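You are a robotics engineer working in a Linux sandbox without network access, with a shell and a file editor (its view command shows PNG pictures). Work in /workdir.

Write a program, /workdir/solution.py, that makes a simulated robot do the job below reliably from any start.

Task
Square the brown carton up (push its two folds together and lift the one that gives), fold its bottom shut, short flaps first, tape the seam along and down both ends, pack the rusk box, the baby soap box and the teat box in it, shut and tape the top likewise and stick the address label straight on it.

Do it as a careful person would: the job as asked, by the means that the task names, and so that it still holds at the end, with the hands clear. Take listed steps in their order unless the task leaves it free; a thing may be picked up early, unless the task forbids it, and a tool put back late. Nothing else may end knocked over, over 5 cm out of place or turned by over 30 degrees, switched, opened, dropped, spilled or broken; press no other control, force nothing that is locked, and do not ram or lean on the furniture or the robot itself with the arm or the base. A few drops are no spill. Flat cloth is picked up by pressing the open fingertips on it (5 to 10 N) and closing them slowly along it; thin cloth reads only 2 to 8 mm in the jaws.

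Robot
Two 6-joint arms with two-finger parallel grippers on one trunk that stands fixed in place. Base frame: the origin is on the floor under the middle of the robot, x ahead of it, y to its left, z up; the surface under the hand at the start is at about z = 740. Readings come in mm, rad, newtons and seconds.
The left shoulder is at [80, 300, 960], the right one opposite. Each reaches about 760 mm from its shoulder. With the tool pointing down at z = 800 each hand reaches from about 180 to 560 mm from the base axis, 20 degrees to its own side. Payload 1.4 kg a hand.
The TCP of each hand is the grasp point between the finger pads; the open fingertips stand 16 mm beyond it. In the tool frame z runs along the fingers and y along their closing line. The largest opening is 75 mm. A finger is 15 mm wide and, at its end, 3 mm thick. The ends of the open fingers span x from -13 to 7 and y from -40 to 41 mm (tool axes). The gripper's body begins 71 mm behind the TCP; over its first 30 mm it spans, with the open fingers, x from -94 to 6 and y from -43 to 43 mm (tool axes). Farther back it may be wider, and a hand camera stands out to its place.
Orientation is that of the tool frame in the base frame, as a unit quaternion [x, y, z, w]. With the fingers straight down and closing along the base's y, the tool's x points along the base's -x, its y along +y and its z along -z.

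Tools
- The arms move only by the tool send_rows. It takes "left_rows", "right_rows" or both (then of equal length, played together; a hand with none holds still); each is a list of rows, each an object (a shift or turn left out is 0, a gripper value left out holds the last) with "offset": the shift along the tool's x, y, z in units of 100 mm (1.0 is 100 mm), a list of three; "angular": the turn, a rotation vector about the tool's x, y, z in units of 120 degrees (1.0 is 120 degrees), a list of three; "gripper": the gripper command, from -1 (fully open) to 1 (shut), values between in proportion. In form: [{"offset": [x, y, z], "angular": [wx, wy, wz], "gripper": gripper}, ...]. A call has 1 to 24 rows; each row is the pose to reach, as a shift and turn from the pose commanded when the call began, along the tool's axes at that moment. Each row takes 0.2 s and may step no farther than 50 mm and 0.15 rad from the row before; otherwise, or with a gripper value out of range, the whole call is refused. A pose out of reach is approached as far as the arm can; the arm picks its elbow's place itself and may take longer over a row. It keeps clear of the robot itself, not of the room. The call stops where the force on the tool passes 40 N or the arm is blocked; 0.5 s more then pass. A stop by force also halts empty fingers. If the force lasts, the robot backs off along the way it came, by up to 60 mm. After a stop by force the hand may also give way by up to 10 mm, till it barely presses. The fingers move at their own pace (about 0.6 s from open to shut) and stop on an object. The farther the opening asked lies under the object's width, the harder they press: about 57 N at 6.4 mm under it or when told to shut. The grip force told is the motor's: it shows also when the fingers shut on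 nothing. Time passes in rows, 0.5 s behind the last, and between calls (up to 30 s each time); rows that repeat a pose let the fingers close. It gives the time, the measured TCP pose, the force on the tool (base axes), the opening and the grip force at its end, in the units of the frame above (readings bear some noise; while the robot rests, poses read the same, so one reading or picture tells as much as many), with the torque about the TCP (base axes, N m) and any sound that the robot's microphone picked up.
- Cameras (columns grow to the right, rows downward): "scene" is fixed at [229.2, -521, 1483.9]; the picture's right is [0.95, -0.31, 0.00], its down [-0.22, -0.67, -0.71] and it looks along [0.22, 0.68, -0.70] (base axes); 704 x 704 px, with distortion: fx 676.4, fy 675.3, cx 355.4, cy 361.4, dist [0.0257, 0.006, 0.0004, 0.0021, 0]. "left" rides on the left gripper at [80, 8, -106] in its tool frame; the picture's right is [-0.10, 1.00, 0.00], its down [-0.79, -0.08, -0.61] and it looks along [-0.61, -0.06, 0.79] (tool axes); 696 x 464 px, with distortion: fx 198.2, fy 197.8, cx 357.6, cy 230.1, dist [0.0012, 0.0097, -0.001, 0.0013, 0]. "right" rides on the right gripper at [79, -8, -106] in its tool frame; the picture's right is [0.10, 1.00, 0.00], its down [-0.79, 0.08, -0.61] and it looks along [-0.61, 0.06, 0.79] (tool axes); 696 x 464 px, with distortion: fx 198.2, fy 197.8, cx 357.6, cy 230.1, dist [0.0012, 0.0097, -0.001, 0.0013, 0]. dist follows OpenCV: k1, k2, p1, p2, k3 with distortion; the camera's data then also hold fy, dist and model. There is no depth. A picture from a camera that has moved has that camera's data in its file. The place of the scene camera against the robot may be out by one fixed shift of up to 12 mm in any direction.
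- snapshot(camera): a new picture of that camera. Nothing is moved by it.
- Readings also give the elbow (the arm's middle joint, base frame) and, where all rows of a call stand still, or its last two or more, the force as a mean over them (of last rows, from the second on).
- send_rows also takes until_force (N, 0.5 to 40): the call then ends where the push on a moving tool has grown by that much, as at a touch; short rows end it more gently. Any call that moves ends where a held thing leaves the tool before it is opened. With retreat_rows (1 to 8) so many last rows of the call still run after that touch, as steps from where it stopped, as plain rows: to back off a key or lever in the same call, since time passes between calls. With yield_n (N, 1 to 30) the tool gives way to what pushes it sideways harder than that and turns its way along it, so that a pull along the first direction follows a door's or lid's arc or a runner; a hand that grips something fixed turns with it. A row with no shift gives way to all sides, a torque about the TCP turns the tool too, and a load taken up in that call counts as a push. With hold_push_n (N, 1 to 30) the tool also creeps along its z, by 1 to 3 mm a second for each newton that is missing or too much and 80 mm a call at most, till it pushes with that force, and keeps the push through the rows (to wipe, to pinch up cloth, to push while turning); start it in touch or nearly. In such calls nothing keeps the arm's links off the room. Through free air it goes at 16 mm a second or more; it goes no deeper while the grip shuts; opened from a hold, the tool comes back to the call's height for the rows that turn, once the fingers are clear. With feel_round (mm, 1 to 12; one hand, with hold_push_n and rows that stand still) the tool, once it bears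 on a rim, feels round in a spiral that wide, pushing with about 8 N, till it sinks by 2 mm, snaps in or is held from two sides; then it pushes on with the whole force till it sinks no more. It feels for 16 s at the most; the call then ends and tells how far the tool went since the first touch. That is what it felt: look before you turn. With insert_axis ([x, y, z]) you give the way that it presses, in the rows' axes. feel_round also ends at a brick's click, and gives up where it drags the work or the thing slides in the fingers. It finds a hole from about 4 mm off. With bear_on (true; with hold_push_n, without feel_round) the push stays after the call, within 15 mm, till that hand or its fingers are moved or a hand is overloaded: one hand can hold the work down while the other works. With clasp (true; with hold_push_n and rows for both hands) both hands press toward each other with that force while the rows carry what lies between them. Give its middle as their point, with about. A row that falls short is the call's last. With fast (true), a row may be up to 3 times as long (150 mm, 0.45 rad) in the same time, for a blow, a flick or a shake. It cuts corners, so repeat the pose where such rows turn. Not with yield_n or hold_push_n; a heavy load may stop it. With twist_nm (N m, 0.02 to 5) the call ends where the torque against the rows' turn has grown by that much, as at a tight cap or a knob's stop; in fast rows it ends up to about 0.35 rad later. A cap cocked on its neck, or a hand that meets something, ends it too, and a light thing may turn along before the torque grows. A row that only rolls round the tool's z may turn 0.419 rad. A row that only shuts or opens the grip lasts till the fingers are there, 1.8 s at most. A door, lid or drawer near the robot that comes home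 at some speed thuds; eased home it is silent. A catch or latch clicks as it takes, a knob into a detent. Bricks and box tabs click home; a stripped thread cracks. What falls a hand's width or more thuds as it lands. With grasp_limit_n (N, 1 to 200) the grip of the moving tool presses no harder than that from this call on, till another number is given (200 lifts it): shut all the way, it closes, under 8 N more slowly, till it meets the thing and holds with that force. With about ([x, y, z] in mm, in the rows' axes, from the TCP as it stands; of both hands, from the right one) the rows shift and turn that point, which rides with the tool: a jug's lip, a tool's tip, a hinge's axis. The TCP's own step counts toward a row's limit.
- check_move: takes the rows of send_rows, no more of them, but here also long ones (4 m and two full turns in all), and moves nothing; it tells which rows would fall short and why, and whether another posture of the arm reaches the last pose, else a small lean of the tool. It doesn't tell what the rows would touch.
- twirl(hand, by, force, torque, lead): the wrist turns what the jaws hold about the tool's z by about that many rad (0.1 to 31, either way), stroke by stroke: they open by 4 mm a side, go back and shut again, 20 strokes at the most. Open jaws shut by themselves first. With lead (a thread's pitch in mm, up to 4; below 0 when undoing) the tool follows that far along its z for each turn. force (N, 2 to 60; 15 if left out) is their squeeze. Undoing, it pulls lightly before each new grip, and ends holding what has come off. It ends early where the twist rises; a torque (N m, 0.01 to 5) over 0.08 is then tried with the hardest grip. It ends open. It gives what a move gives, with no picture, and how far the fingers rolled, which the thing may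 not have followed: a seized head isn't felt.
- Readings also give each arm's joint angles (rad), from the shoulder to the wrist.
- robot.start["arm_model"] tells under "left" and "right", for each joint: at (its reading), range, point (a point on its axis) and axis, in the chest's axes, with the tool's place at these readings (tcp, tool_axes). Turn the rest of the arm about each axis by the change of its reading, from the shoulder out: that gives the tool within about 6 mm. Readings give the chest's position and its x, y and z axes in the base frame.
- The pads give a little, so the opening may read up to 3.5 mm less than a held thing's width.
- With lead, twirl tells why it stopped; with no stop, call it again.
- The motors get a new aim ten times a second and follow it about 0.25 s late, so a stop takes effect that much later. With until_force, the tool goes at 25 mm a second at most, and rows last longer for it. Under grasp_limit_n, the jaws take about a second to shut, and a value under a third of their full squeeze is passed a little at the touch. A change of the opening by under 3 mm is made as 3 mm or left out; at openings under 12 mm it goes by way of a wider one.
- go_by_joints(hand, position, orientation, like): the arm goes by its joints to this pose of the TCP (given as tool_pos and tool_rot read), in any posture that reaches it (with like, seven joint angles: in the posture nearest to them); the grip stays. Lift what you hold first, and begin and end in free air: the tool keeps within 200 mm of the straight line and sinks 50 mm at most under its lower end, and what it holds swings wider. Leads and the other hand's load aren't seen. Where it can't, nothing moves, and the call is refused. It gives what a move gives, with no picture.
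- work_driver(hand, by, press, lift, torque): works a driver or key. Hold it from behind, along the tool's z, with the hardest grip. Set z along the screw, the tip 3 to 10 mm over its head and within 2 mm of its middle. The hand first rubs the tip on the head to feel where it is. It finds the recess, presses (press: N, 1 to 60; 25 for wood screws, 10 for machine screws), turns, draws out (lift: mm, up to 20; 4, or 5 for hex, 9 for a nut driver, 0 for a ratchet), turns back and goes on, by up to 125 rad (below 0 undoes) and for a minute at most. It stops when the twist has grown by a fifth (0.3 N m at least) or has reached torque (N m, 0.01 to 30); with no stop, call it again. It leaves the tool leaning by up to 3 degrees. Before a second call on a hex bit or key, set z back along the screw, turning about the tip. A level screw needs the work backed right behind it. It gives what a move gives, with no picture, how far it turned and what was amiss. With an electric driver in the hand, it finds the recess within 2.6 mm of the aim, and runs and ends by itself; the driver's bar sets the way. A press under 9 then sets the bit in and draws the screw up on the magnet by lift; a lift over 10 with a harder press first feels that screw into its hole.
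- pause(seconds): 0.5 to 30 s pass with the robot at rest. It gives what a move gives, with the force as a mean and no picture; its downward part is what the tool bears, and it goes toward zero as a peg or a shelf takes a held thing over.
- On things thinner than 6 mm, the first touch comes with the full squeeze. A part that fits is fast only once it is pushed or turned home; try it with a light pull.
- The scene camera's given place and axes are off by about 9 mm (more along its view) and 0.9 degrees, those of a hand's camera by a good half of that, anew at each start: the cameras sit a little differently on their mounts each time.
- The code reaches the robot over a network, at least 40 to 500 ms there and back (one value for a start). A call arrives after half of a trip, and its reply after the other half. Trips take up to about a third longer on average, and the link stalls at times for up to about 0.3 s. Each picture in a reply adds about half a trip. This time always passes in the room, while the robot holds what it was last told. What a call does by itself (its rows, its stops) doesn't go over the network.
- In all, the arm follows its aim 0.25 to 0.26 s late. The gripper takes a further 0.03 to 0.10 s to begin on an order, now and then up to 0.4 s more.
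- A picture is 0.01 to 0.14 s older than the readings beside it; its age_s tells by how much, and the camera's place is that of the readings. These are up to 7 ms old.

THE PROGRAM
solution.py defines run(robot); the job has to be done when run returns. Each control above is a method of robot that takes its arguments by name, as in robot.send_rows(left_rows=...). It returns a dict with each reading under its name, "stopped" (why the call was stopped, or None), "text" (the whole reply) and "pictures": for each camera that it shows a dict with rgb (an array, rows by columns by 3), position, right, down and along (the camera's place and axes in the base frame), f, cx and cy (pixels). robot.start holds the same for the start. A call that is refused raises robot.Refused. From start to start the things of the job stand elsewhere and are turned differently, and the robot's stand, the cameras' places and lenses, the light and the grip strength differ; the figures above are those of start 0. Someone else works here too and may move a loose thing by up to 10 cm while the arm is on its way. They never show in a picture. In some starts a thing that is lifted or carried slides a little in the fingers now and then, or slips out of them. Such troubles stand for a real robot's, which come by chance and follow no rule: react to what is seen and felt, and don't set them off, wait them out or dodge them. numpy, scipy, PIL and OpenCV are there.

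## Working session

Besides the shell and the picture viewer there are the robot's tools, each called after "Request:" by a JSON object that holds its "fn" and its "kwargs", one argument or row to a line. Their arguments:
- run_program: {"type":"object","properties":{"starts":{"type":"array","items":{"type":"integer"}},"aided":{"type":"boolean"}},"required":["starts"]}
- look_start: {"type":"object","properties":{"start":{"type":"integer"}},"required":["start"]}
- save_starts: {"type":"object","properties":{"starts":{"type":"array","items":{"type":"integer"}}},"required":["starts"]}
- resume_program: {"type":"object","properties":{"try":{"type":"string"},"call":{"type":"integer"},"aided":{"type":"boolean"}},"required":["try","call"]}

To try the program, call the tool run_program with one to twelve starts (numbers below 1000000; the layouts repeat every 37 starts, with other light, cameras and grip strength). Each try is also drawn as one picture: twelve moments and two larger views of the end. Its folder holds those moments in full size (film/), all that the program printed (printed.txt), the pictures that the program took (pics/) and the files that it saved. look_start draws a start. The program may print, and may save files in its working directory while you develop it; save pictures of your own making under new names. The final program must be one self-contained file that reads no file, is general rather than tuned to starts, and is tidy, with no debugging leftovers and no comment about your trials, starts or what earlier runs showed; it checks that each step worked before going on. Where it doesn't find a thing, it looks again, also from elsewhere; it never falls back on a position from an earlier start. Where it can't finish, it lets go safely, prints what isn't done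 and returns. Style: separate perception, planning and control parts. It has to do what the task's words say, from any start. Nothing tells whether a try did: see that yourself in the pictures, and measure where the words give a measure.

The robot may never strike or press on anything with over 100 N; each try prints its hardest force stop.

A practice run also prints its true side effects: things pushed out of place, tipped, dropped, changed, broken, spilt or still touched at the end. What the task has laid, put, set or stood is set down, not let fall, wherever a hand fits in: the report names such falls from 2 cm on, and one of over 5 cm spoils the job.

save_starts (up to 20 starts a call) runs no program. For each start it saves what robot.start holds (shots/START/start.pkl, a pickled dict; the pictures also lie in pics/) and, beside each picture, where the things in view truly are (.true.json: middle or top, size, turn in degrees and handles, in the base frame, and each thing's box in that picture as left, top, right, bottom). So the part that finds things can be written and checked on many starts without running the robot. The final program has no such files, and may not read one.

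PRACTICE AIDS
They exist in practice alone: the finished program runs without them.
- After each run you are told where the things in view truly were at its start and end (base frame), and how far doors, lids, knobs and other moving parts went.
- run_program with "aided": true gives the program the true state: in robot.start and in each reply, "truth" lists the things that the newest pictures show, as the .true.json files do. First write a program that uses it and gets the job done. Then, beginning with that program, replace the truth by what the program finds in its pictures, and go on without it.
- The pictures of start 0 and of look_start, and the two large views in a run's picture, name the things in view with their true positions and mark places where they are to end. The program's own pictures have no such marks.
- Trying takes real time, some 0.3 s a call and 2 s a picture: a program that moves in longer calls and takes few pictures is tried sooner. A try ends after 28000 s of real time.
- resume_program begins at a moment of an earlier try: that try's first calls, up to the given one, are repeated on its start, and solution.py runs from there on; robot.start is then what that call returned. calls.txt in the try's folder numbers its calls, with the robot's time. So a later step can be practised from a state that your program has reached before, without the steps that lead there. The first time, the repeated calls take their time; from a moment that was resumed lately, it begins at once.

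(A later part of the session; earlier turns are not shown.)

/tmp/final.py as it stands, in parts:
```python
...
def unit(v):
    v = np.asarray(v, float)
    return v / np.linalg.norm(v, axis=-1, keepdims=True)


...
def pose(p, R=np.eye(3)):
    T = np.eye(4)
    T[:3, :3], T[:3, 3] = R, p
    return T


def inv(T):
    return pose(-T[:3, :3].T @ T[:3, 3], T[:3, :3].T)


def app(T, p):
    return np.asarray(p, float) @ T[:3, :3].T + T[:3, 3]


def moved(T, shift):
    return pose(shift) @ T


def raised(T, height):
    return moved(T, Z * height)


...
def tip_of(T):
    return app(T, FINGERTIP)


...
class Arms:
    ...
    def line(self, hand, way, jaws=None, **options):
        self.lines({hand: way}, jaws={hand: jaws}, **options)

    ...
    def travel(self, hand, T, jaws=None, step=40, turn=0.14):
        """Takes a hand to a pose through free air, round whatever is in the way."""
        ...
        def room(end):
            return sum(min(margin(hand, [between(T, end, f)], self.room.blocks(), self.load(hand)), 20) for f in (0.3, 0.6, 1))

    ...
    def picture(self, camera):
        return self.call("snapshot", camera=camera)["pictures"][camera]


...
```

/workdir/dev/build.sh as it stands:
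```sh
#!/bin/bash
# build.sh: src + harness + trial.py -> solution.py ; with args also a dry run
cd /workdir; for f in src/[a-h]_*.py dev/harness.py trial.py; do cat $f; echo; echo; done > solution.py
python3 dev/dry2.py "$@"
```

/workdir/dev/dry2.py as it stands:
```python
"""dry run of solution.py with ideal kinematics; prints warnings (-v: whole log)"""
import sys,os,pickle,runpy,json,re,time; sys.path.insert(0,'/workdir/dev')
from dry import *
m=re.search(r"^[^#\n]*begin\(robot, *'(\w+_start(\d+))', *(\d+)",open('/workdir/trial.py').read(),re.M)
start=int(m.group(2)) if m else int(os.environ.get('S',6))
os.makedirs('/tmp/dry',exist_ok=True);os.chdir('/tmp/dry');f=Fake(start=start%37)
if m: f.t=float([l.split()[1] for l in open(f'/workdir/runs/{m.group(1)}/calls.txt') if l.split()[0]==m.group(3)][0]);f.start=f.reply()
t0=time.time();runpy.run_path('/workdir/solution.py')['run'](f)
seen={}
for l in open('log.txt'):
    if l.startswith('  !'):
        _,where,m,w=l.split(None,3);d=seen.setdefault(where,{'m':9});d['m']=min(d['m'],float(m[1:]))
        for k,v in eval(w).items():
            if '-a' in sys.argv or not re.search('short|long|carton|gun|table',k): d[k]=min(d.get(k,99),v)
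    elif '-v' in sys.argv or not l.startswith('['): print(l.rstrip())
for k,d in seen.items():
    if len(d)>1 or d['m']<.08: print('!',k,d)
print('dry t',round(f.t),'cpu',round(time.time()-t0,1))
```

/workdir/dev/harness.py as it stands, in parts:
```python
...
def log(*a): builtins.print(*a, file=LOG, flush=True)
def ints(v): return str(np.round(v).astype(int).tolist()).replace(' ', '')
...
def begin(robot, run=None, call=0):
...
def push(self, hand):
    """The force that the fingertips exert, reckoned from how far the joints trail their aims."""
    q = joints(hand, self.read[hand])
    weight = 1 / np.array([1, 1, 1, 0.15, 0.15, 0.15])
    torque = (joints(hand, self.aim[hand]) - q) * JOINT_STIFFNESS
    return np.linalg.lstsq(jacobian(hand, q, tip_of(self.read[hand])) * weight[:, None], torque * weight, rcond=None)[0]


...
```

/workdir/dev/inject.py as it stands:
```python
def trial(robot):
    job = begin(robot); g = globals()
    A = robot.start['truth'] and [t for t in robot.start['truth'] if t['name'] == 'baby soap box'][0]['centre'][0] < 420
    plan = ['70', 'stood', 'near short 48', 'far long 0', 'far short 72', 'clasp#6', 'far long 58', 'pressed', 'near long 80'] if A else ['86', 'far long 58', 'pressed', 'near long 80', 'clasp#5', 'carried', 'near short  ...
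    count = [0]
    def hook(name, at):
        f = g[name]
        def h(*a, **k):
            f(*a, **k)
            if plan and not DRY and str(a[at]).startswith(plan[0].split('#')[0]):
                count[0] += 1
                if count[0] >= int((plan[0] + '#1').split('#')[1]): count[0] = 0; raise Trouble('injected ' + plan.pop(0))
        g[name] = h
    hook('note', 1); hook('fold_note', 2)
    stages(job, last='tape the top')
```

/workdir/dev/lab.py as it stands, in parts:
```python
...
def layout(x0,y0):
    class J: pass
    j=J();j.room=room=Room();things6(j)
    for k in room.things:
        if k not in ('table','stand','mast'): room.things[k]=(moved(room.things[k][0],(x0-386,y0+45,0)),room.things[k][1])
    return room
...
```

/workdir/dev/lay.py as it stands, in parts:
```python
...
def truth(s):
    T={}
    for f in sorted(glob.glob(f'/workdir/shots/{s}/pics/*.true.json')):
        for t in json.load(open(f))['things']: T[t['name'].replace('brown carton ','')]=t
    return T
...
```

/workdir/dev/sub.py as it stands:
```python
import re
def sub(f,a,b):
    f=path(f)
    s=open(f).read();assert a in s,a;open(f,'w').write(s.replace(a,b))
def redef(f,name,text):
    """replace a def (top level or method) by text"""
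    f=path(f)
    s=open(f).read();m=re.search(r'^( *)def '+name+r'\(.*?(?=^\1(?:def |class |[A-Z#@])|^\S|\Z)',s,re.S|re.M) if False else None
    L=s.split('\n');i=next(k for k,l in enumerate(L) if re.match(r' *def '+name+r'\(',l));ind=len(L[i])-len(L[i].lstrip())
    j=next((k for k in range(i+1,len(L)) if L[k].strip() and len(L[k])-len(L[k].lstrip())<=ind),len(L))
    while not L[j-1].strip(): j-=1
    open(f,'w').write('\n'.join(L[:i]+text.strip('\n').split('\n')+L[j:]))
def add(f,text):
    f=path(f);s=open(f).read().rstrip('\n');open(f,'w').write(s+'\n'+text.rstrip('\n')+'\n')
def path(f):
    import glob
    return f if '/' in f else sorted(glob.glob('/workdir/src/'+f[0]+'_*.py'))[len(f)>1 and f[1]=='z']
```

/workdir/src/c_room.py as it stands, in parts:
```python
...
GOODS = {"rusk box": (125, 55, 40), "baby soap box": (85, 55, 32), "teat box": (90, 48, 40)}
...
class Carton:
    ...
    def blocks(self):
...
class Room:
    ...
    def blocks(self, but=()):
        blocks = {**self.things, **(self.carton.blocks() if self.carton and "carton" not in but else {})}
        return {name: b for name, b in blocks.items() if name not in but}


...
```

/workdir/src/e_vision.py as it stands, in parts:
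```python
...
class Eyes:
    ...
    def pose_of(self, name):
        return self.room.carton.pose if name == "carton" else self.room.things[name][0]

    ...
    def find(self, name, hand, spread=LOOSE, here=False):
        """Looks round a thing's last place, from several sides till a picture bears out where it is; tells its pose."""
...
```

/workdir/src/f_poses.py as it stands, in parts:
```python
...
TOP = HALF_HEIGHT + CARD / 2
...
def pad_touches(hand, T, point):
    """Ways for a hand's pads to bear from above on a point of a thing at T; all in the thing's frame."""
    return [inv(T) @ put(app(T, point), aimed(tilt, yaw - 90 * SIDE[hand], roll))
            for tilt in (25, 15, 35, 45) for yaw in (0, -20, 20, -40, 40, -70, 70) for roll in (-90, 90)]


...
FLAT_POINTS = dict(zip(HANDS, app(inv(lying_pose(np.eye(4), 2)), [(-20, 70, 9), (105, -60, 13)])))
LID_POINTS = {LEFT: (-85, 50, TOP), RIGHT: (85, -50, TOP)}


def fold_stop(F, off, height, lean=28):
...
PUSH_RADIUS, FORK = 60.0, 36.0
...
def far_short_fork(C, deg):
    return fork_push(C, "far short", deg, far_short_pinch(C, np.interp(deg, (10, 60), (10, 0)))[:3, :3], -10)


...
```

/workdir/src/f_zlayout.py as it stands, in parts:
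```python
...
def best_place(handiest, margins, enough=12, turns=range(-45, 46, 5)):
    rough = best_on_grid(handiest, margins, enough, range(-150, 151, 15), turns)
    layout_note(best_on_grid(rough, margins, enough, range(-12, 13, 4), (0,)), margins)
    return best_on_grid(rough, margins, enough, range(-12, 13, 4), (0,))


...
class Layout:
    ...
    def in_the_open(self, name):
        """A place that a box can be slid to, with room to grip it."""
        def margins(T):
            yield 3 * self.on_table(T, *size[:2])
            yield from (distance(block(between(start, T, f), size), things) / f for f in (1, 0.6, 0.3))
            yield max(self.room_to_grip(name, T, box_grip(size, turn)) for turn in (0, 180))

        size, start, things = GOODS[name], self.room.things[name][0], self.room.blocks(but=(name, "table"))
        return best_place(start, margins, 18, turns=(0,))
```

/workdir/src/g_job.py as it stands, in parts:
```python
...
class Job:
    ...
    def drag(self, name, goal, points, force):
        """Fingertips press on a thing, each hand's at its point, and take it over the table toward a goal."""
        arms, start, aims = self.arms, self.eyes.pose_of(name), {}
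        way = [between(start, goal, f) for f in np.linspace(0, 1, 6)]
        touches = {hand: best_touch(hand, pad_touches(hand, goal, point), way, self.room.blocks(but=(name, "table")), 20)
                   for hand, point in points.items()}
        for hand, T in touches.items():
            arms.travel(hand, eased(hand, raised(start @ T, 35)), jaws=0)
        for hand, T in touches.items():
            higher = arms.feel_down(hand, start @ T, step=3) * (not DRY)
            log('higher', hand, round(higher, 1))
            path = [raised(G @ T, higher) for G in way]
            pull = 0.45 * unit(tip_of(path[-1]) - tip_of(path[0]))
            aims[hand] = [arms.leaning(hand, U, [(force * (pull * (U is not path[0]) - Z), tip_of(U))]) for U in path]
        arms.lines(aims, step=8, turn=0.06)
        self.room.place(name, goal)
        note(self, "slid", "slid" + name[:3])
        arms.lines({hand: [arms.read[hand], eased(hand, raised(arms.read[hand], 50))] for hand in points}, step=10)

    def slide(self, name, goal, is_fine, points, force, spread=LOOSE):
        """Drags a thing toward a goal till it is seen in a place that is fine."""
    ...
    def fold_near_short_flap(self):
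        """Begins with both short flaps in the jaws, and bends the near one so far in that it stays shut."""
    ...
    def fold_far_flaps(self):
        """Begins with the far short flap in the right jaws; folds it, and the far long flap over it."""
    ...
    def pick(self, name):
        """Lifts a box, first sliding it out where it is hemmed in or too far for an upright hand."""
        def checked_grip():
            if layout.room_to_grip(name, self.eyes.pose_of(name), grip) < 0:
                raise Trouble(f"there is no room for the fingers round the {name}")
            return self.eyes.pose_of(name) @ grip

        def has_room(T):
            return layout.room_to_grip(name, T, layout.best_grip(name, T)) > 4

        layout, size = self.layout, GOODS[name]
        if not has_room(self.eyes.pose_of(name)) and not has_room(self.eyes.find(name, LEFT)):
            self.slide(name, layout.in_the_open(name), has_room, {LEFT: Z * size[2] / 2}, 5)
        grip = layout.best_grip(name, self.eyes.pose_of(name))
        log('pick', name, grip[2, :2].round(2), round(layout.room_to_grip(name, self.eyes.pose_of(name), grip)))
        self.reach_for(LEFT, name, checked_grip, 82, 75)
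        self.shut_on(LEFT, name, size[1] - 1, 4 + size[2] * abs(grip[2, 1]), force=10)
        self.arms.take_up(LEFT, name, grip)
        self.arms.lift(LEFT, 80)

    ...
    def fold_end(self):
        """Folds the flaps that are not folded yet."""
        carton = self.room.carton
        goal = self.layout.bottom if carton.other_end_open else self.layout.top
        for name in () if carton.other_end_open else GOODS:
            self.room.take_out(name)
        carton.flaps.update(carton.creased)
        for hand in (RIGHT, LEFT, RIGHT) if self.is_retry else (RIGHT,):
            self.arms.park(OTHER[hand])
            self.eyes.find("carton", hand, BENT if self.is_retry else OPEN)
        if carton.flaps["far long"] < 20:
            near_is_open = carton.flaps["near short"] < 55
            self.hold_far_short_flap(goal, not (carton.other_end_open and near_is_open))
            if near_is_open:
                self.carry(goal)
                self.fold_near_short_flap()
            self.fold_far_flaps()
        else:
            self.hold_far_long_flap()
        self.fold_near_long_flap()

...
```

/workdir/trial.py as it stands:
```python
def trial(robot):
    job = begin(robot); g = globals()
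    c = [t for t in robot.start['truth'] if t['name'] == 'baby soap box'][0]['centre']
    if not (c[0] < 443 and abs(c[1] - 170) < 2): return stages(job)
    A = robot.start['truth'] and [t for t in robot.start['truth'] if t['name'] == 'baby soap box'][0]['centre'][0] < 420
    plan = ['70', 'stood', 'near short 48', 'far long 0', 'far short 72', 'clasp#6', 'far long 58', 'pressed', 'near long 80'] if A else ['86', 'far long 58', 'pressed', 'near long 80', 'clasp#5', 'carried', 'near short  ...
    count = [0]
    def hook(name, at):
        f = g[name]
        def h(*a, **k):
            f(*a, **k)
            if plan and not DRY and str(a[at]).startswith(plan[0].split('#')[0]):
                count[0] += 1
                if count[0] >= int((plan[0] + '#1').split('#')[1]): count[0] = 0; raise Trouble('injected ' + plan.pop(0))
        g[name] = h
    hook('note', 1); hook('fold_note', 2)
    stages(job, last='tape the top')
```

View /workdir/m.png

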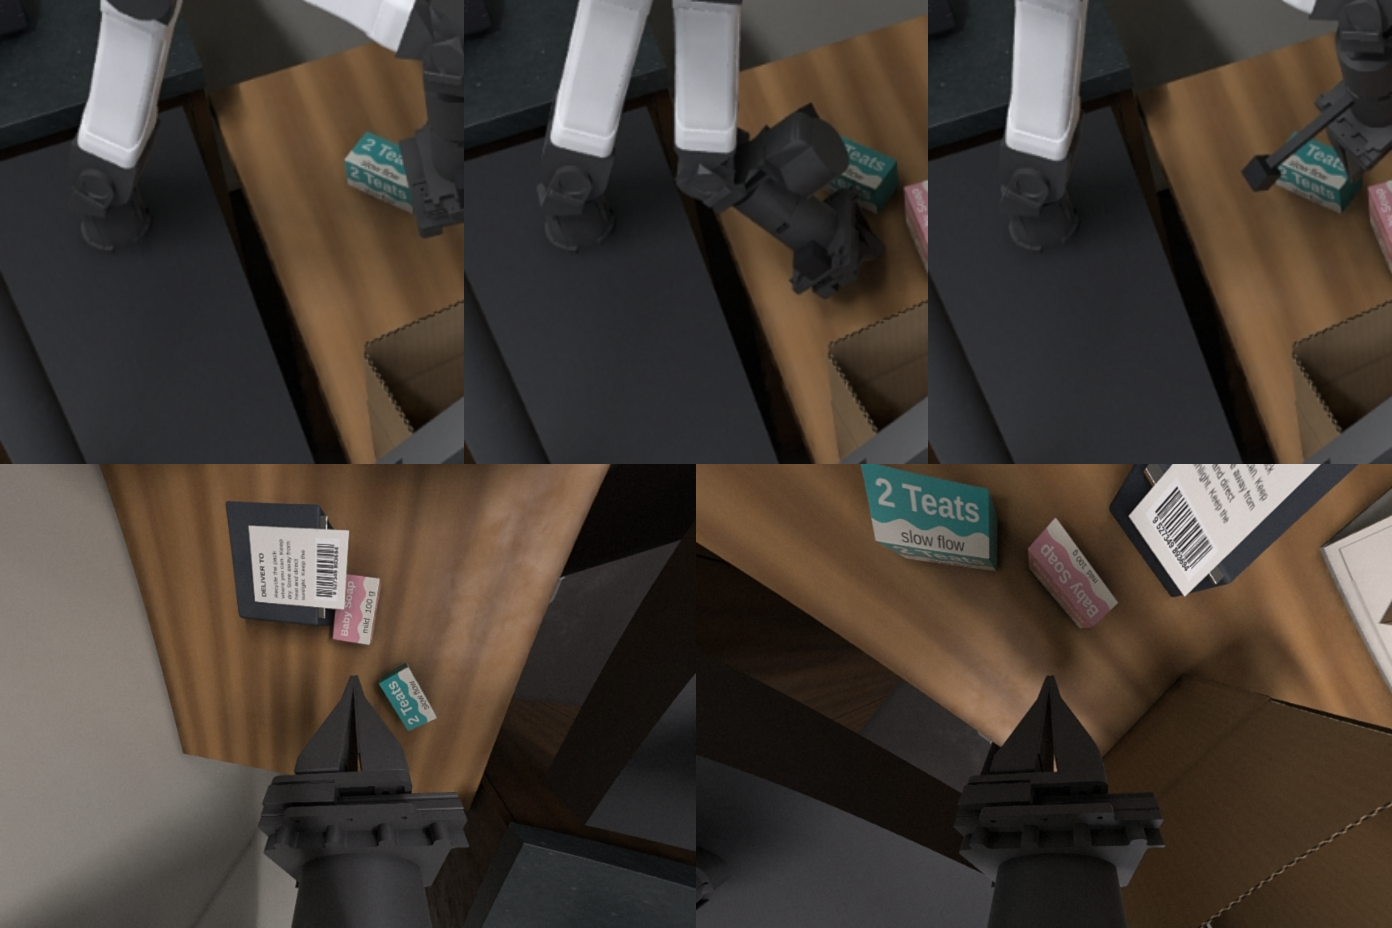

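```bash
cd /workdir && grep -n "GOODS\[\|SIZES\b\|GOODS.items\|GOODS.values\|^GOODS" src/*.py | cut -c1-190; sed -n '/^def box_grip/,/^LABEL/p' src/f_poses.py; sed -n '/def place(/,/def furnish/p' src/c_room.py; grep -n "def take_up" -A8 src/d_control.py; grep -n "^def best_place" -A22 src/f_zlayout.py; grep -h -B3 -A3 "^place marg" runs/09[3-6]_start{1,33,26,18,15,44,45,46,49,50}/log.txt 2>/dev/null| grep -E "^(place marg|@[0-9]+ slide|pick)" | cut -c1-80 | head -40
```

```text
src/c_room.py:6:GOODS = {"rusk box": (125, 55, 40), "baby soap box": (85, 55, 32), "teat box": (90, 48, 40)}
src/c_room.py:8:SIZES = {**GOODS, "gun": (307, 125, 58), "label": (114, 76, 0.2), "stuck label": (114, 76, 0.2)}
src/c_room.py:21:        balls = np.array([(x, y, -1, 0) for x in (-1, 0, 1) for y in (-1, 1)]) * (*GOODS[name], 0) / 2
src/c_room.py:115:            self.things[name] = block(T, SIZES[name])
src/c_room.py:127:            self.place(name, raised(F, FEEDER[2] if name == "label" else SIZES[name][2] / 2))
src/d_control.py:100:        width = min(self.opening[hand], SIZES[name][1])
src/e_vision.py:203:    parts, rings = [block(np.eye(4), SIZES[name])], np.zeros((0, 2, 3))
src/e_vision.py:415:        points = app(self.pose_of(name), LATTICE * SIZES[name] / 3)
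src/f_poses.py:192:    return pose((along, across, FLOOR + base + GOODS[name][2] / 2))
src/f_poses.py:197:    (_, across, _, tilt), size = BERTHS[name], GOODS[name]
src/f_zlayout.py:53:        self.fixed["label"] = block(room.things["label"][0], (*SIZES["label"][:2], 20))
src/f_zlayout.py:121:        yield self.on_table(G, *SIZES["gun"][:2])
src/f_zlayout.py:122:        yield distance(block(G, SIZES["gun"]), {**self.fixed, **self.reserved, "top": bulk(self.top)})
src/f_zlayout.py:145:        size, things = GOODS[held.name], self.room.blocks(but=("table",))
src/f_zlayout.py:154:            room = self.room_to_grip(name, T, box_grip(GOODS[name], *angles))
src/f_zlayout.py:157:        return box_grip(GOODS[name], *max(product((0, 180), (0, -6, 6), (0, -4, 4)), key=worth))
src/f_zlayout.py:166:        size, start, things = GOODS[name], self.room.things[name][0], self.room.blocks(but=(name, "table"))
src/g_job.py:476:        layout, size = self.layout, GOODS[name]
def box_grip(size, turn=0, pitch=0, roll=0):
    """The hand on a box, behind its middle, so that the box comes to lie clear of the near flap's swing."""
    return pose((0, 0, 0), rot(Z, turn)) @ put((-16, 0, size[2] / 2 - 19), rot(X, roll) @ rot(Y, pitch) @ down(0))


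LABEL_GRIP = put((-41, 0, 0), aimed(60, 0, 90))
    def place(self, name, T):
        if name == "carton":
            self.carton.pose = T
        else:
            self.things[name] = block(T, SIZES[name])
        if name == "label":
            self.things["feeder"] = block(T @ pose((26, 0, -38)), FEEDER)

    def furnish(self):
98:    def take_up(self, hand, name, grip):
99-        """Notes that a thing now goes with a hand; grip is the hand's pose in the thing's frame."""
100-        width = min(self.opening[hand], SIZES[name][1])
101-        self.held[hand] = SimpleNamespace(name=name, grip=grip, origin=self.room.things.pop(name)[0], width=width)
102-
103-    def load(self, hand):
104-        return load_balls(self.held[hand].name, self.held[hand].grip) if hand in self.held else ()
105-
106-    def clearance(self, hand, opening=0):
22:def best_place(handiest, margins, enough=12, turns=range(-45, 46, 5)):
23-    rough = best_on_grid(handiest, margins, enough, range(-150, 151, 15), turns)
24-    layout_note(best_on_grid(rough, margins, enough, range(-12, 13, 4), (0,)), margins)
25-    return best_on_grid(rough, margins, enough, range(-12, 13, 4), (0,))
26-
27-
28-def best_touch(hand, touches, way, blocks, enough=np.inf):
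29-    """Of the ways to touch the carton, the first that leaves the arm enough room, or most, while the carton goes this way."""
30-    return max(touches, key=lambda T: min(margin(hand, [C @ T for C in way], blocks, opening=0), enough))
31-
32-
33-def bulk(C):
34-    """The space that the standing carton takes."""
35-    return block(raised(shadow(C), 125), (2 * END, 2 * (HALF_WIDTH + CARD), 250))
36-
37-
38-def shut_block(C):
39-    return block(C, (2 * END, 2 * (HALF_WIDTH + CARD), 2 * TOP))
40-
41-
42-def opening_space(F):
43-    """The space that the flat carton needs to be opened."""
44-    return block(F @ pose((0, -65, 80)), (2 * (HALF_HEIGHT + FLAP), 400, 160))
pick rusk box [0. 0.] 50
place marg [600,245] 232 [236,18,17,22]
pick baby soap box [0. 0.] 12
place marg [495,245] 220 [26,22,25,15]
pick rusk box [0. 0.] 50
place marg [600,245] 233 [235,17,17,21]
pick baby soap box [0. 0.] 13
place marg [495,245] 220 [26,22,25,15]
pick rusk box [0. 0.] 50
place marg [600,245] 233 [237,17,17,22]
pick baby soap box [0. 0.] 12
place marg [495,245] 220 [27,22,25,15]
pick rusk box [0. 0.] 50
place marg [600,245] 233 [235,18,17,21]
pick baby soap box [0. 0.] 12
place marg [495,230] 225 [68,15,25,15]
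pick rusk box [0. 0.] 27
place marg [600,155] 233 [127,21,19,20]
place marg [483,-33] 218 [261,54,98,206,19]
@63 slide l baby [54,57] [0,1,0]-0 
pick baby soap box [0. 0.] 29
place marg [495,110] 236 [5,4,25,12]
place marg [537,120] 207 [41,55,121,295,19]
@383 slide l teat [56,55] [1,3,0]-0 
pick rusk box [0. 0.] 26
place marg [600,155] 233 [124,21,19,19]
place marg [482,-34] 217 [259,52,94,198,20]
@65 slide l baby [52,54] [2,2,0]-0 
pick baby soap box [0. 0.] 30
place marg [495,110] 236 [2,2,25,10]
place marg [538,121] 207 [36,53,119,290,19]
@385 slide l teat [52,50] [2,4,0]-0 
pick rusk box [0. 0.] 33
place marg [600,245] 239 [226,63,19,19]
pick baby soap box [0. 0.] 12
place marg [495,245] 225 [43,27,25,18]
pick rusk box [0. 0.] 33
place marg [600,245] 239 [224,64,19,19]
pick baby soap box [0. 0.] 12
place marg [495,245] 225 [42,26,25,18]
```

```bash
cd /workdir && sed -n 183,206p src/f_poses.py; sed -n 1,30p src/c_room.py; sed -n 1,21p src/f_zlayout.py; sed -n 136,148p src/f_zlayout.py; grep -A14 "^pick rusk" runs/096_start26/log.txt | head -16 | cut -c1-100; grep -A3 "^place marg" runs/096_start33/log.txt | cut -c1-100 | grep -v "^lower"
```

```text
    return tumbled(pose(C[:3, 3], rot(Z, heading(C[:3, 1]) - 90)), (HALF_HEIGHT + FLAP, END, TOP)[quarters], 90 * quarters)


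FLOOR = 2 * CARD + 0.5 - TOP
BERTHS = {"rusk box": (20, -38, 0, -18), "baby soap box": (10, 32, 0, 9), "teat box": (20, -29, 40, -9)}     # x, y, height, tilt


def berth(name):
    along, across, base, _ = BERTHS[name]
    return pose((along, across, FLOOR + base + GOODS[name][2] / 2))


def stowing_way(name):
    """The hand's poses from the carton's mouth to a box's berth; a tilt keeps the hand off the long flaps."""
    (_, across, _, tilt), size = BERTHS[name], GOODS[name]
    last = raised(berth(name), size[1] / 2 * abs(sind(tilt)) + 1) @ pose((0, 0, 0), rot(X, tilt)) @ box_grip(size)
    stages = (-8, 148, 0), (-8, 100, 0.1), (-8, 62, 0.35), (-3, 34, 0.65)
    return [pose((x, across * part, z), rot(X, tilt * part) @ down(0)) for x, z, part in stages if z > last[2, 3] + 15] + [last]


def box_grip(size, turn=0, pitch=0, roll=0):
    """The hand on a box, behind its middle, so that the box comes to lie clear of the near flap's swing."""
    return pose((0, 0, 0), rot(Z, turn)) @ put((-16, 0, size[2] / 2 - 19), rot(X, roll) @ rot(Y, pitch) @ down(0))

# -------------------------------------------- room model and path planning

TABLE = 740.0
HALF_LENGTH, HALF_WIDTH, HALF_HEIGHT, CARD, FLAP = 110.0, 75.0, 50.5, 3.5, 76.0
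SIDES = {"near short": -X, "far short": X, "near long": -Y, "far long": Y}
GOODS = {"rusk box": (125, 55, 40), "baby soap box": (85, 55, 32), "teat box": (90, 48, 40)}
THINGS = (*GOODS, "label", "gun", "carton")
SIZES = {**GOODS, "gun": (307, 125, 58), "label": (114, 76, 0.2), "stuck label": (114, 76, 0.2)}
FEEDER = (118, 120, 75)


def load_balls(name, grip):
    """A carried thing as rows of x, y, z and radius in the tool frame; grip is the hand's pose in the thing's frame."""
    if name == "label":
        balls = [(6, 0, -27, 45), (32, 0, -42, 40)]
    elif name == "gun":
        balls = [(x, -17, 0, 17) for x in np.linspace(-137, -20, 6)] + [(141.5, -50.5, z, 12) for z in (-14, 0, 14)]
        outline = [*circle((38, 11, 0), 52)[::2, :2], (38, 11), (130, -25), (90, -40)]
        balls += [(x, y, z, 0) for x, y in outline for z in (-27, 27)] + [(-40, -25, -27, 0), (-40, 15, -27, 0)]
    else:
        balls = np.array([(x, y, -1, 0) for x in (-1, 0, 1) for y in (-1, 1)]) * (*GOODS[name], 0) / 2
    return np.array([(*app(inv(grip), ball[:3]), ball[3]) for ball in balls])


def block(T, size):
    return T, np.asarray(size, float) / 2


# The fixed parts of the workplace, in the frame of the label as it waits on its feeder.
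FITTINGS = {"instructions": block(pose((194, -295, 57), rot(Y, 28)), (4, 500, 300)),
# ---------------------------------------- planning: where the work is done

def best_on_grid(middle, margins, enough, shifts, turns):
    """The place round a middle one that leaves most room, up to enough; margins(place) yields distances to spare."""
    def cost(change):
        return np.linalg.norm(change * (1, 1, 1, 3, 3, 3)) / 30

    best, place = -np.inf, middle
    for change in sorted(np.array([(x, y, 0, 0, 0, turn) for x in shifts for y in shifts for turn in turns]), key=cost):
        least, T = enough, nudged(middle, change)
        if least - cost(change) <= best:
            break
        for spare in margins(T):
            least = min(least, spare)
            if least - cost(change) <= best:
                break
        else:
            best, place = least - cost(change), T
    return place


    def aside(self, held):
        """A place out of the way for the box in the left hand, if possible one that an upright hand reaches."""
        def margins(T):
            yield 3 * self.on_table(T, *size[:2]) + 30
            yield distance(block(T, size), {**things, **self.reserved, "flat": opening_space(self.flat)})
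            grip = inv(T) @ eased(LEFT, T @ held.grip)
            yield 25 - 60 * gap(grip, held.grip)[1]
            yield self.room_to_grip(held.name, T, grip)

        size, things = GOODS[held.name], self.room.blocks(but=("table",))
        return best_place(pose((600, 260, held.origin[2, 3]), held.origin[:3, :3]), margins, 15)

    def room_to_grip(self, name, T, grip):
pick rusk box [0. 0.] 31
@271 pick l rusk [55,55] [-1,-2,0]-0 
@274 glance pick l rusk [12] [-13,-7] [26,54,0]1
@276 pick l rusk [14,55] [-1,-1,0]0 
@278 pick l rusk [43,43] [0,-1,0]0 
TROUBLE @278 there is no room for the fingers round the rusk box pack:2141 pick:2124 reach_for:1667 
pick rusk box [-0.1  0. ] 4
@285 pick l rusk [56,56] [-2,-2,0]0 
@288 glance pick l rusk [49,24] [0,-1] [-2,-2,0]0
@292 stow l cart [21,7,4,11,18,4] [1,-4,0]~2 [-2,1,-1,1,-2]
@295 glance stow l cart [28,5] [-1,-1] [1,-4,0]~2
lowered 0 0.0
[537] down Le[1,3,0]F[0,-1,-1] Re[-1,0,-4]F[1,0,7] bb=90 fb=90 lb=90 lw=88 rb=90 d[0,4,0] -0.1deg t9
@304 pack l rusk [38,38] [0,-2,0]-0 
== pack the rusk box: call 304 t 542
pick baby soap box [0. 0.] 13
place marg [600,155] 233 [124,21,19,19]
@56 set_down l rusk [48,47] [-9,-4,0]-2 
@58 pick l baby [49,51] [0,3,0]0 
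place marg [482,-34] 217 [259,52,94,198,20]
higher left 2.8
[138] slid Le[10,-10,8]F[-1,2,-2] lw=2 [382,-234,742] y-135 t0
@65 slide l baby [52,54] [2,2,0]-0 
--
place marg [495,110] 236 [2,2,25,10]
@83 set_down l baby [57,57] [-2,1,0]-1 
@85 make_room l cart [32,32,17,16,7,11,20,3,3] [0,-1,0]~1 [88,0,0,0,0]
--
place marg [538,121] 207 [36,53,119,290,19]
higher left 0.9
[736] slid Le[9,-7,8]F[-1,2,-2] bb=90 fb=90 lb=90 lw=87 rb=90 d[0,-1,0] 0.3deg t90
@385 slide l teat [52,50] [2,4,0]-0 
```

```bash
cd /workdir && python3 - <<'E'
import sys; sys.path.insert(0,'dev')
from sub import *
sub('fz','''        """A place that a box can be slid to, with room to grip it."""
        def margins(T):
''','''        """A place that a box can be slid to without rolling over, with room to grip it, and the point to bear on."""
        def course(T):
            return unit(app(inv(start), T[:3, 3]) + X)

        def margins(T):
            yield 8 + size[1] / 2 + (TRAIL - size[2]) * abs(course(T)[1])
''')
sub('fz','''        return best_place(start, margins, 18, turns=(0,))''','''        goal = best_place(start, margins, 18, turns=(0,))
        return goal, Z * size[2] / 2 - TRAIL * course(goal)''')
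sub('f','''LID_POINTS = {LEFT: (-85, 50, TOP), RIGHT: (85, -50, TOP)}
''','''LID_POINTS = {LEFT: (-85, 50, TOP), RIGHT: (85, -50, TOP)}
TRAIL = 12      # on a box they bear so far behind its middle
''')
sub('g','''            self.slide(name, layout.in_the_open(name), has_room, {LEFT: Z * size[2] / 2}, 5)''','''            goal, point = layout.in_the_open(name)
            self.slide(name, goal, has_room, {LEFT: point}, 5)''')
sub('g','pad_touches(hand, goal, point), way, self.room.blocks(but=(name, "table")), 20)\n                   for hand, point in points.items()}','pad_touches(hand, goal, point), [raised(start, 35), *way], blocks, 20)\n                   for hand, point in points.items()}')
sub('g','arms, start, aims = self.arms, self.eyes.pose_of(name), {}','arms, start, blocks, aims = self.arms, self.eyes.pose_of(name), self.room.blocks(but=(name, "table")), {}')
E
grep -A14 "TROUBLE.*injected 86" runs/096_start17/log.txt | cut -c1-150; grep -B3 -A40 "TROUBLE.*far long 58" runs/096_start17/log.txt | cut -c1-190; sed -n '/def fold_far_flaps/,/def press/p' src/g_job.py
```

```text
TROUBLE @64 injected 86 square_up:1837 raise_fold:1738 h:2478
apart [36, 36, 49, 74, 87, 83, 59, 42, 39]
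@78 square_up l cart [28,29,12,10,17,11] [0,-1,0]~1 [48,0,0,0,0]
@81 square_up r cart [49,49,19,34,29,25] [0,-1,0]~1 [48,0,0,0,0]
table 736.9941699719809
[225] 0 L[0,0,1]F[-1,0] Re[-1,16,179]F[1,0] w39 t0 [1,1,5] -91.0
[239] 70.0 L[-1,1,-4]F[-6,-9] Re[3,11,-1]F[-1,1] w39 t0 [1,2,2] -91.0
[240] 86  Re[5,-4,-14]F[-1,2] w39 t0 [1,2,2] -91.0
TROUBLE @90 the fold slipped from the fingers square_up:1838
apart [38, 56, 70, 95, 95, 81, 59, 53, 59]
@105 square_up l cart [29,30,30,17,11,11] [1,1,2]~1 [52,0,0,0,0]
@108 square_up r cart [45,45,17,27,29,15] [-1,-1,2]~1 [52,0,0,0,0]
table 737.5422246588921
[320] 0 L[0,0,0]F[0,1] Re[1,20,173]F[1,0] w38 t0 [1,1,4] -89.0
[333] 70.0 L[-1,2,-3]F[-7,-9] Re[1,9,-1]F[2,-2] w70 t0 [3,6,2] -89.0
[482] far short 72 miss 2 Le[-2,3,-5]F[2,-2,-1] Re[16,-11,5]F[-3,5,-4] lb=85 lw=87 rb=70 d[1,-3,0] -2.0deg t90
[484] far short 90 miss 3 Le[1,3,-2]F[0,-1,0] Re[14,-8,7]F[-2,5,-6] lb=85 lw=87 rb=87 d[0,0,0] -3.0deg t90
[488] far long 58 Le[0,3,0]F[3,-2,-1] Re[16,-9,6]F[-3,4,-5] bb=57 lb=86 lw=87 rb=89 d[2,-1,0] -2.0deg t90
TROUBLE @201 injected far long 58 fold_end:2162 fold_far_flaps:1933 roll_long_flap:1944 h:2478
@208 fold_end r cart [29,4,8,11,5,4] [-1,3,0]~13 [2,85,77,1,9]
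@211 fold_end l cart [21,19,19,8,11,15] [-1,4,0]~24 [3,85,88,0,-8]
@214 fold_end r cart [32,8,11,22,20,19] [1,1,0]~21 [3,85,87,1,-4]
@217 hold_far_short_flap r cart [35,2,2,2,2,1] [-16,3,0]~55 [3,86,87,5,-4]
TROUBLE @218 stopped in row 12 (right hand): the force on the tool passed its limit at 45 N (the readings are from after the stop); the commanded pose is now the m fold_end:2158 hold_far_sho
regain right True [0. 0. 0. 0. 0. 0.]
regain left False [0. 0. 0. 0. 0. 0.]
regain right True [0. 0. 0. 0. 0. 0.]
regain right True [0. 0. 0. 0. 0. 0.]
@228 fold_end r cart [36,2,2,1,2,2] [18,14,0]~45 [3,85,47,0,0]
regain right True [0. 0. 0. 0. 0. 0.]
TROUBLE @229 no free way for the right arm fold_end:2154 park:672 travel:661 plan_path:533
regain right True [0. 0. 0. 0. 0. 0.]
regain left False [-0.  0.  0.  0.  0. -0.]
regain right True [0. 0. 0. 0. 0. 0.]
regain right True [0. 0. 0. 0. 0. 0.]
@238 fold_end r cart [40,3,3,3,2,5] [21,14,0]~45 [3,85,47,-3,0]
regain right True [0. 0. 0. 0. 0. 0.]
TROUBLE @239 no free way for the right arm fold_end:2154 park:672 travel:661 plan_path:533
regain right True [0. 0. 0. 0. 0. 0.]
regain left False [0. 0. 0. 0. 0. 0.]
regain right True [0. 0. 0. 0. 0. 0.]
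FAIL gave up fold the bottom
    def fold_far_flaps(self):
        """Begins with the far short flap in the right jaws; folds it, and the far long flap over it."""
        arms, C, flaps = self.arms, self.room.carton.pose, self.room.carton.flaps
        self.pinch(LEFT, long_pinch(C, "far long", flaps["far long"]))
        note(self, "pinched")
        self.roll_long_flap("far long", 0)
        arms.line(RIGHT, far_short_fork(C, flaps["far short"] - 2), jaws=FORK, step=5)
        angles = [deg for deg in (20, 36, 54, 72, 90) if deg > flaps["far short"]]
        self.push_flap(RIGHT, "far short", far_short_fork, angles, long_pinch(C, "far long", 0))
        arms.bias[LEFT] *= 0
        self.roll_long_flap("far long", 58)
        T = far_short_fork(C, 90)
        arms.line(RIGHT, [raised(T, 12), moved(T, Z * 45 - C[:3, 1] * 15), moved(T, Z * 70 - C[:3, 1] * 20)], step=12)
        self.roll_long_flap("far long", HANDED_OVER)
        self.hold_far_long_flap()
        self.leave_long_flap("far long")

    def roll_long_flap(self, side, goal):
        """Turns the pinched flap about its hinge."""
        arms, carton = self.arms, self.room.carton
        arms.line(LEFT, [long_pinch(carton.pose, side, deg) for deg in np.linspace(carton.flaps[side], goal, 5)[1:]], turn=0.08)
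        note(self, f"{side} {goal}")
        if np.linalg.norm(tip_of(arms.read[LEFT]) - tip_of(arms.aim[LEFT])) > 24:
            raise Trouble(f"the {side} flap does not give")
        carton.bend(side, goal)

    def leave_long_flap(self, side):
        carton = self.room.carton
        self.arms.grip(LEFT, 14)
        self.arms.line(LEFT, backed(long_pinch(carton.pose, side, carton.flaps[side]), 37), step=12)
        note(self, "left it", side.replace(" ", "_"))

    def press(self, hand, T, force, **pace):
```

```bash
cd /workdir && python3 - <<'E'
import sys; sys.path.insert(0,'dev')
from sub import *
sub('g','''"""Begins with the far short flap in the right jaws; folds it, and the far long flap over it."""
        arms, C, flaps = self.arms, self.room.carton.pose, self.room.carton.flaps
''','''"""Begins with the far short flap in the right jaws, unless it is down; folds it, and the far long flap over it."""
        arms, C, flaps = self.arms, self.room.carton.pose, self.room.carton.flaps
        way_out = [moved(far_short_fork(C, 90), C[:3, :3] @ shift) for shift in ((0, 0, 12), (0, -15, 45), (0, -20, 70))]
''')
sub('g','''        arms.line(RIGHT, far_short_fork(C, flaps["far short"] - 2), jaws=FORK, step=5)
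        angles = [deg for deg in (20, 36, 54, 72, 90) if deg > flaps["far short"]]
''','''        if flaps["far short"] < FOLDED:
            arms.line(RIGHT, far_short_fork(C, flaps["far short"] - 2), jaws=FORK, step=5)
        else:
            arms.travel(RIGHT, way_out[-1], jaws=FORK)
            arms.line(RIGHT, way_out[::-1], step=12)
        angles = [deg for deg in (20, 36, 54, 72) if deg > flaps["far short"]] + [90]
''')
sub('g','''        T = far_short_fork(C, 90)
        arms.line(RIGHT, [raised(T, 12), moved(T, Z * 45 - C[:3, 1] * 15), moved(T, Z * 70 - C[:3, 1] * 20)], step=12)
''','''        arms.line(RIGHT, way_out, step=12)
''')
sub('g','''        if carton.flaps["far long"] < 20:
            near_is_open = carton.flaps["near short"] < 55
''','''        if carton.flaps["far short"] < FOLDED:
            near_is_open = carton.flaps["near short"] < FOLDED
''')
sub('g','''                self.fold_near_short_flap()
            self.fold_far_flaps()''','''                self.fold_near_short_flap()
        if carton.flaps["far long"] < 20:
            self.fold_far_flaps()''')
E
grep -n "HANDED_OVER\b.*=\|^SPRUNG\|^FORK" src/*.py; grep -n "def far_short_fork" -A8 src/f_poses.py; grep -n "def bend" -A8 src/c_room.py
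```

```text
src/f_poses.py:107:SPRUNG, HANDED_OVER = 40.0, 65.0        # where a long flap springs back to, and where one hand takes it over from the other
src/g_job.py:321:        self.arms.travel(RIGHT, far_long_press(C, HANDED_OVER, 30), jaws=0)
124:def far_short_fork(C, deg):
125-    return fork_push(C, "far short", deg, far_short_pinch(C, np.interp(deg, (10, 60), (10, 0)))[:3, :3], -10)
126-
127-
128-def flap_load(C, side, deg, T):
129-    """What the fingers exert to hold a flap at deg against its crease."""
130-    moment = (230 if "short" in side else 340) * np.interp(deg, (-10, 20, 90, 160), (0, 0.85, 1, 1.2))
131-    return [(-flap_frame(C, side, max(deg, 30))[:3, 2] * moment / PUSH_RADIUS, tip_of(T))]
132-
65:    def bend(self, side, deg):
66-        self.flaps[side] = min(deg, 90)
67-        self.creased[side] = max(self.creased.get(side, 0), 0.52 * deg)
68-
69-    def squared_about(self, side):
70-        """The pose of a square carton that shares this wall."""
71-        wall, turn = SIDES[side] * (HALF_LENGTH, HALF_WIDTH, 0), rot(Z, -self.skew)
72-        return self.pose @ (pose(wall, turn) @ pose(-wall) if "short" in side else pose(turn @ wall - wall))
73-
```

```bash
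cd /workdir && sed -n 104,108p src/f_poses.py; python3 - <<'E'
import sys; sys.path.insert(0,'dev')
from sub import *
sub('f','''SPRUNG, HANDED_OVER = 40.0, 65.0 ''','''FOLDED = 55.0                           # beyond this a short flap is no longer pinched
SPRUNG, HANDED_OVER = 40.0, 65.0 ''')
s=open('trial.py').read()
s=s.replace("['86', 'far long 58',","['far long 58',").replace("['70', 'stood', 'near short 48', 'far long 0', 'far short 72', 'clasp#6', ","['clasp#6', ")
s=s.replace("c[0] < 443 and abs(c[1] - 170) < 2","c[0] < 443 and abs(c[1] - 170) < 2 and [t for t in robot.start['truth'] if t['name'] == 'teat box'][0]['centre'][:2] in ([365, 344], [441, 357])")
open('trial.py','w').write(s); open('dev/inject.py','w').write(s)
E
dev/build.sh 2>&1 | tail -1; S=1 dev/build.sh 2>&1 | tail -1;  S=33 dev/build.sh 2>&1 | grep -E "drag|dry|place marg"
```

```text
PUSH_RADIUS, FORK = 60.0, 36.0
SPRUNG, HANDED_OVER = 40.0, 65.0        # where a long flap springs back to, and where one hand takes it over from the other

dry t 942 cpu 16.3
dry t 1053 cpu 43.8
place marg [585,185] 54 [18,27,19,16]
place marg [452,-52] 37 [19,220,20,60,162,31]
place marg [495,110] 42 [8,8,25,14]
place marg [511,91] 28 [13,33,33,86,260,13]
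! drag:1792 {'m': 0.23, 'l:baby soap box': -15, 'l:teat box': -15}
! drag:1797 {'m': 0.31, 'l:baby soap box': -14, 'l:teat box': -14}
! drag:1800 {'m': 0.34, 'l:baby soap box': -15, 'l:teat box': -14}
dry t 1078 cpu 31.3
```

```bash
cd /workdir && ls runs/096_start14/st | sort -n | awk '$1+0>436 && $1+0<452' | tr '\n' ' '; cat > trial.py <<'E'
def trial(robot):
    job = begin(robot, '096_start14', 447); arms = job.arms; name = 'baby soap box'
    job.eyes.find(name, LEFT, here=True); start = job.eyes.pose_of(name); log(start[:3, 3])
    lines = arms.lines
    def stepwise(aims, *a, **k):
        if k.get('turn') != 0.06 or len(aims[LEFT]) != 6: return lines(aims, *a, **k)
        log('z', aims[LEFT][0][:3, 2].round(2), 'y', aims[LEFT][0][:3, 1].round(2))
        for T in aims[LEFT]:
            lines({LEFT: T}, *a, **k); arms.picture(LEFT); t = arms.robot.truth[name]
            log(ints(tip_of(arms.read[LEFT])), ints(arms.push(LEFT)), t['centre'], t['yaw'], t.get('tilt'))
    arms.lines = stepwise
    job.drag(name, pose((382, 229, start[2, 3]), start[:3, :3]), {LEFT: Z * 16}, 5)
E
dev/build.sh 2>&1 | tail -1
```

```text
437.pkl 438.pkl 439.pkl 440.pkl 441.pkl 442.pkl 443.pkl 444.pkl 445.pkl 446.pkl 447.pkl 448.pkl 449.pkl 450.pkl 451.pkl dry t 921 cpu 0.4
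```

Request:
{"fn": "resume_program", "kwargs": {
  "try": "096_start14",
  "call": 447,
  "aided": true
}}

```text
start 14: the program ran to its end; ended at 914 s after 19 calls; force stops 0; side effects: none; picture: runs/097_start14/film.png
truly, at the start (base frame, mm): brown carton middle [386.0, -45.0, 742.0], turned -90.0 degrees; rusk box middle [296.0, 170.0, 760.0], turned -90.0 degrees; brown carton inside top [341.0, -45.0, 818.0], turned -90.0 degrees; baby soap box middle [391.0, 170.0, 756.0], turned -90.0 degrees; teat box middle [365.0, 344.0, 760.0], turned -52.0 degrees; address label middle [520.0, 190.0, 815.0], turned -90.0 degrees; brown carton left bottom flap middle [301.0, -10.0, 748.0], turned to 0.0 degrees (shut 90.0, open 0.0); brown carton front bottom flap middle [297.0, -45.0, 742.0], turned to 0.0 degrees (shut 90.0, open 0.0); brown carton left wall middle [386.0, -10.0, 748.0], turned to 2.0 degrees (shut 90.0, open 0.0); brown carton back bottom flap middle [297.0, -195.0, 751.0], turned to 0.0 degrees (shut 90.0, open 0.0); brown carton back wall middle [386.0, -195.0, 751.0], turned to 178.0 degrees (shut 90.0, open 0.0); brown carton right bottom flap middle [301.0, -230.0, 744.0], turned to -0.0 degrees (shut 90.0, open 0.0); brown carton left top flap middle [471.0, -10.0, 748.0], turned to 0.0 degrees (shut 90.0, open 0.0); brown carton right wall middle [386.0, -230.0, 744.0], turned to 2.0 degrees (shut 90.0, open 0.0); brown carton front top flap middle [475.0, -45.0, 742.0], turned to 0.0 degrees (shut 90.0, open 0.0); label feeder middle [546.0, 190.0, 777.0], turned -90.0 degrees
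truly, at the end (base frame, mm): brown carton middle [362.0, -120.0, 792.0], turned -175.0 degrees; baby soap box middle [417.0, 229.0, 767.0], turned -95.0 degrees; teat box middle [365.0, 344.0, 760.0], turned -52.0 degrees; address label middle [520.0, 190.0, 815.0], turned -90.0 degrees; blue tape gun middle [392.0, -451.0, 769.0], turned -95.0 degrees; brown carton back wall middle [343.0, 33.0, 792.0], turned to 92.5 degrees (shut 90.0, open 0.0); label feeder middle [546.0, 190.0, 777.0], turned -90.0 degrees; brown carton back top flap middle [343.0, 32.0, 881.0], turned to 0.6 degrees (shut 90.0, open 0.0); brown carton back bottom flap middle [346.0, -5.0, 742.0], turned to 90.2 degrees (shut 90.0, open 0.0); brown carton front top flap middle [362.0, -120.0, 881.0], turned to 0.5 degrees (shut 90.0, open 0.0); brown carton left bottom flap middle [426.0, -39.0, 746.0], turned to 89.9 degrees (shut 90.0, open 0.0); brown carton left wall middle [464.0, -34.0, 792.0], turned to 87.5 degrees (shut 90.0, open 0.0); brown carton left top flap middle [464.0, -34.0, 877.0], turned to 0.2 degrees (shut 90.0, open 0.0); brown carton right wall middle [241.0, -53.0, 792.0], turned to 87.5 degrees (shut 90.0, open 0.0); brown carton right top flap middle [242.0, -53.0, 877.0], turned to 1.2 degrees (shut 90.0, open 0.0); brown carton front bottom flap middle [359.0, -82.0, 742.0], turned to 90.2 degrees (shut 90.0, open 0.0)
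truly, parts that move: brown carton left bottom flap turns from 90 (shut) to 0 (open) degrees: 0 at the start, -9.9 to 159.3 on the way, 89.9 at the end; brown carton front bottom flap turns from 90 (shut) to 0 (open) degrees: 0 at the start, 0 to 90.3 on the way, 90.2 at the end; brown carton left wall turns from 90 (shut) to 0 (open) degrees: 2 at the start, 2 to 135 on the way, 87.5 at the end; brown carton back bottom flap turns from 90 (shut) to 0 (open) degrees: 0 at the start, -1.4 to 90.3 on the way, 90.2 at the end; brown carton back wall turns from 90 (shut) to 0 (open) degrees: 178 at the start, 45 to 178 on the way, 92.5 at the end; brown carton right bottom flap turns from 90 (shut) to 0 (open) degrees: -0 at the start, -0.4 to 95.3 on the way, 89.9 at the end; brown carton left top flap turns from 90 (shut) to 0 (open) degrees: 0 at the start, 0 to 0.2 on the way, 0.2 at the end; brown carton right wall turns from 90 (shut) to 0 (open) degrees: 2 at the start, 2 to 135 on the way, 87.5 at the end
```

```bash
cd /workdir && cat runs/097*/log.txt | cut -c1-150
```

```text
@448 trial l baby [44,45] [-1,2,0]1 
[456.8 229.5 756. ]
higher left -1.8
z [ 0.6 -0.2 -0.8] y [ 0.7 -0.2  0.7]
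[458,229,770] [-5,0,0] [459.0, 226.0, 756.0] -93.0 0
[441,229,769] [-5,0,-3] [458.0, 226.0, 756.0] -93.0 0
[427,229,770] [-6,0,-2] [452.0, 227.0, 764.0] -93.0 18
[394,233,753] [-2,0,0] [417.0, 229.0, 767.0] -95.0 90
[374,233,748] [-5,0,6] [417.0, 229.0, 767.0] -95.0 90
[359,233,748] [-6,1,8] [417.0, 229.0, 767.0] -95.0 90
[912] slid bb=90 lb=90 lw=88 d[-1,-1,0] 0.1deg t90
```

```bash
cd /workdir && python3 - <<'E'
s=open('trial.py').read()
s=s[:s.index("    job.drag(")]+'''    for name, shift in (('baby soap box', (-70, -20, 0)), ('teat box', (55, 43, 0)), ('teat box', (-55, -43, 0)), ('teat box', (-40, 50, 0))):
        start = job.eyes.find(name, LEFT)
        job.drag(name, moved(start, shift), {LEFT: Z * GOODS[name][2] / 2 - 12 * unit(np.array(shift) @ start[:3, :3])}, 8)
        job.eyes.find(name, LEFT)
'''
open('trial.py','w').write(s)
E
dev/build.sh 2>&1 | tail -1
```

```text
dry t 995 cpu 4.0
```

Request:
{"fn": "resume_program", "kwargs": {
  "try": "096_start14",
  "call": 447,
  "aided": true
}}

```text
start 14: the program ran to its end; ended at 981 s after 87 calls; force stops 0; side effects: none; picture: runs/098_start14/film.png
truly, at the start (base frame, mm): brown carton middle [386.0, -45.0, 742.0], turned -90.0 degrees; rusk box middle [296.0, 170.0, 760.0], turned -90.0 degrees; brown carton inside top [341.0, -45.0, 818.0], turned -90.0 degrees; baby soap box middle [391.0, 170.0, 756.0], turned -90.0 degrees; teat box middle [365.0, 344.0, 760.0], turned -52.0 degrees; address label middle [520.0, 190.0, 815.0], turned -90.0 degrees; brown carton left bottom flap middle [301.0, -10.0, 748.0], turned to 0.0 degrees (shut 90.0, open 0.0); brown carton front bottom flap middle [297.0, -45.0, 742.0], turned to 0.0 degrees (shut 90.0, open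 0.0); brown carton left wall middle [386.0, -10.0, 748.0], turned to 2.0 degrees (shut 90.0, open 0.0); brown carton back bottom flap middle [297.0, -195.0, 751.0], turned to 0.0 degrees (shut 90.0, open 0.0); brown carton back wall middle [386.0, -195.0, 751.0], turned to 178.0 degrees (shut 90.0, open 0.0); brown carton right bottom flap middle [301.0, -230.0, 744.0], turned to -0.0 degrees (shut 90.0, open 0.0); brown carton left top flap middle [471.0, -10.0, 748.0], turned to 0.0 degrees (shut 90.0, open 0.0); brown carton right wall middle [386.0, -230.0, 744.0], turned to 2.0 degrees (shut 90.0, open 0.0); brown carton front top flap middle [475.0, -45.0, 742.0], turned to 0.0 degrees (shut 90.0, open 0.0); label feeder middle [546.0, 190.0, 777.0], turned -90.0 degrees
truly, at the end (base frame, mm): brown carton middle [362.0, -120.0, 792.0], turned -175.0 degrees; baby soap box middle [460.0, 223.0, 756.0], turned -93.0 degrees; teat box middle [322.0, 377.0, 760.0], turned -52.0 degrees; address label middle [520.0, 190.0, 815.0], turned -90.0 degrees; blue tape gun middle [392.0, -451.0, 769.0], turned -95.0 degrees; brown carton front top flap middle [362.0, -120.0, 881.0], turned to 0.5 degrees (shut 90.0, open 0.0); label feeder middle [546.0, 190.0, 777.0], turned -90.0 degrees; brown carton front bottom flap middle [359.0, -82.0, 742.0], turned to 90.2 degrees (shut 90.0, open 0.0); brown carton right top flap middle [242.0, -53.0, 877.0], turned to 1.2 degrees (shut 90.0, open 0.0); brown carton left top flap middle [464.0, -34.0, 877.0], turned to 0.2 degrees (shut 90.0, open 0.0); brown carton back top flap middle [343.0, 32.0, 881.0], turned to 0.6 degrees (shut 90.0, open 0.0); brown carton right wall middle [241.0, -53.0, 792.0], turned to 87.5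 degrees (shut 90.0, open 0.0); brown carton left wall middle [464.0, -34.0, 792.0], turned to 87.5 degrees (shut 90.0, open 0.0); brown carton back wall middle [343.0, 33.0, 792.0], turned to 92.5 degrees (shut 90.0, open 0.0); brown carton left bottom flap middle [426.0, -39.0, 746.0], turned to 89.9 degrees (shut 90.0, open 0.0); brown carton back bottom flap middle [346.0, -5.0, 742.0], turned to 90.2 degrees (shut 90.0, open 0.0)
truly, parts that move: brown carton left bottom flap turns from 90 (shut) to 0 (open) degrees: 0 at the start, 0 to 89.9 on the way, 89.9 at the end; brown carton front bottom flap turns from 90 (shut) to 0 (open) degrees: 0 at the start, 0 to 90.2 on the way, 90.2 at the end; brown carton left wall turns from 90 (shut) to 0 (open) degrees: 2 at the start, 2 to 87.5 on the way, 87.5 at the end; brown carton back bottom flap turns from 90 (shut) to 0 (open) degrees: 0 at the start, 0 to 90.2 on the way, 90.2 at the end; brown carton back wall turns from 90 (shut) to 0 (open) degrees: 178 at the start, 92.5 to 178 on the way, 92.5 at the end; brown carton right bottom flap turns from 90 (shut) to 0 (open) degrees: -0 at the start, -0 to -0 on the way, -0 at the end; brown carton left top flap turns from 90 (shut) to 0 (open) degrees: 0 at the start, 0 to 0.2 on the way, 0.2 at the end; brown carton right wall turns from 90 (shut) to 0 (open) degrees: 2 at the start, 2 to 87.5 on the way, 87.5 at the end
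```

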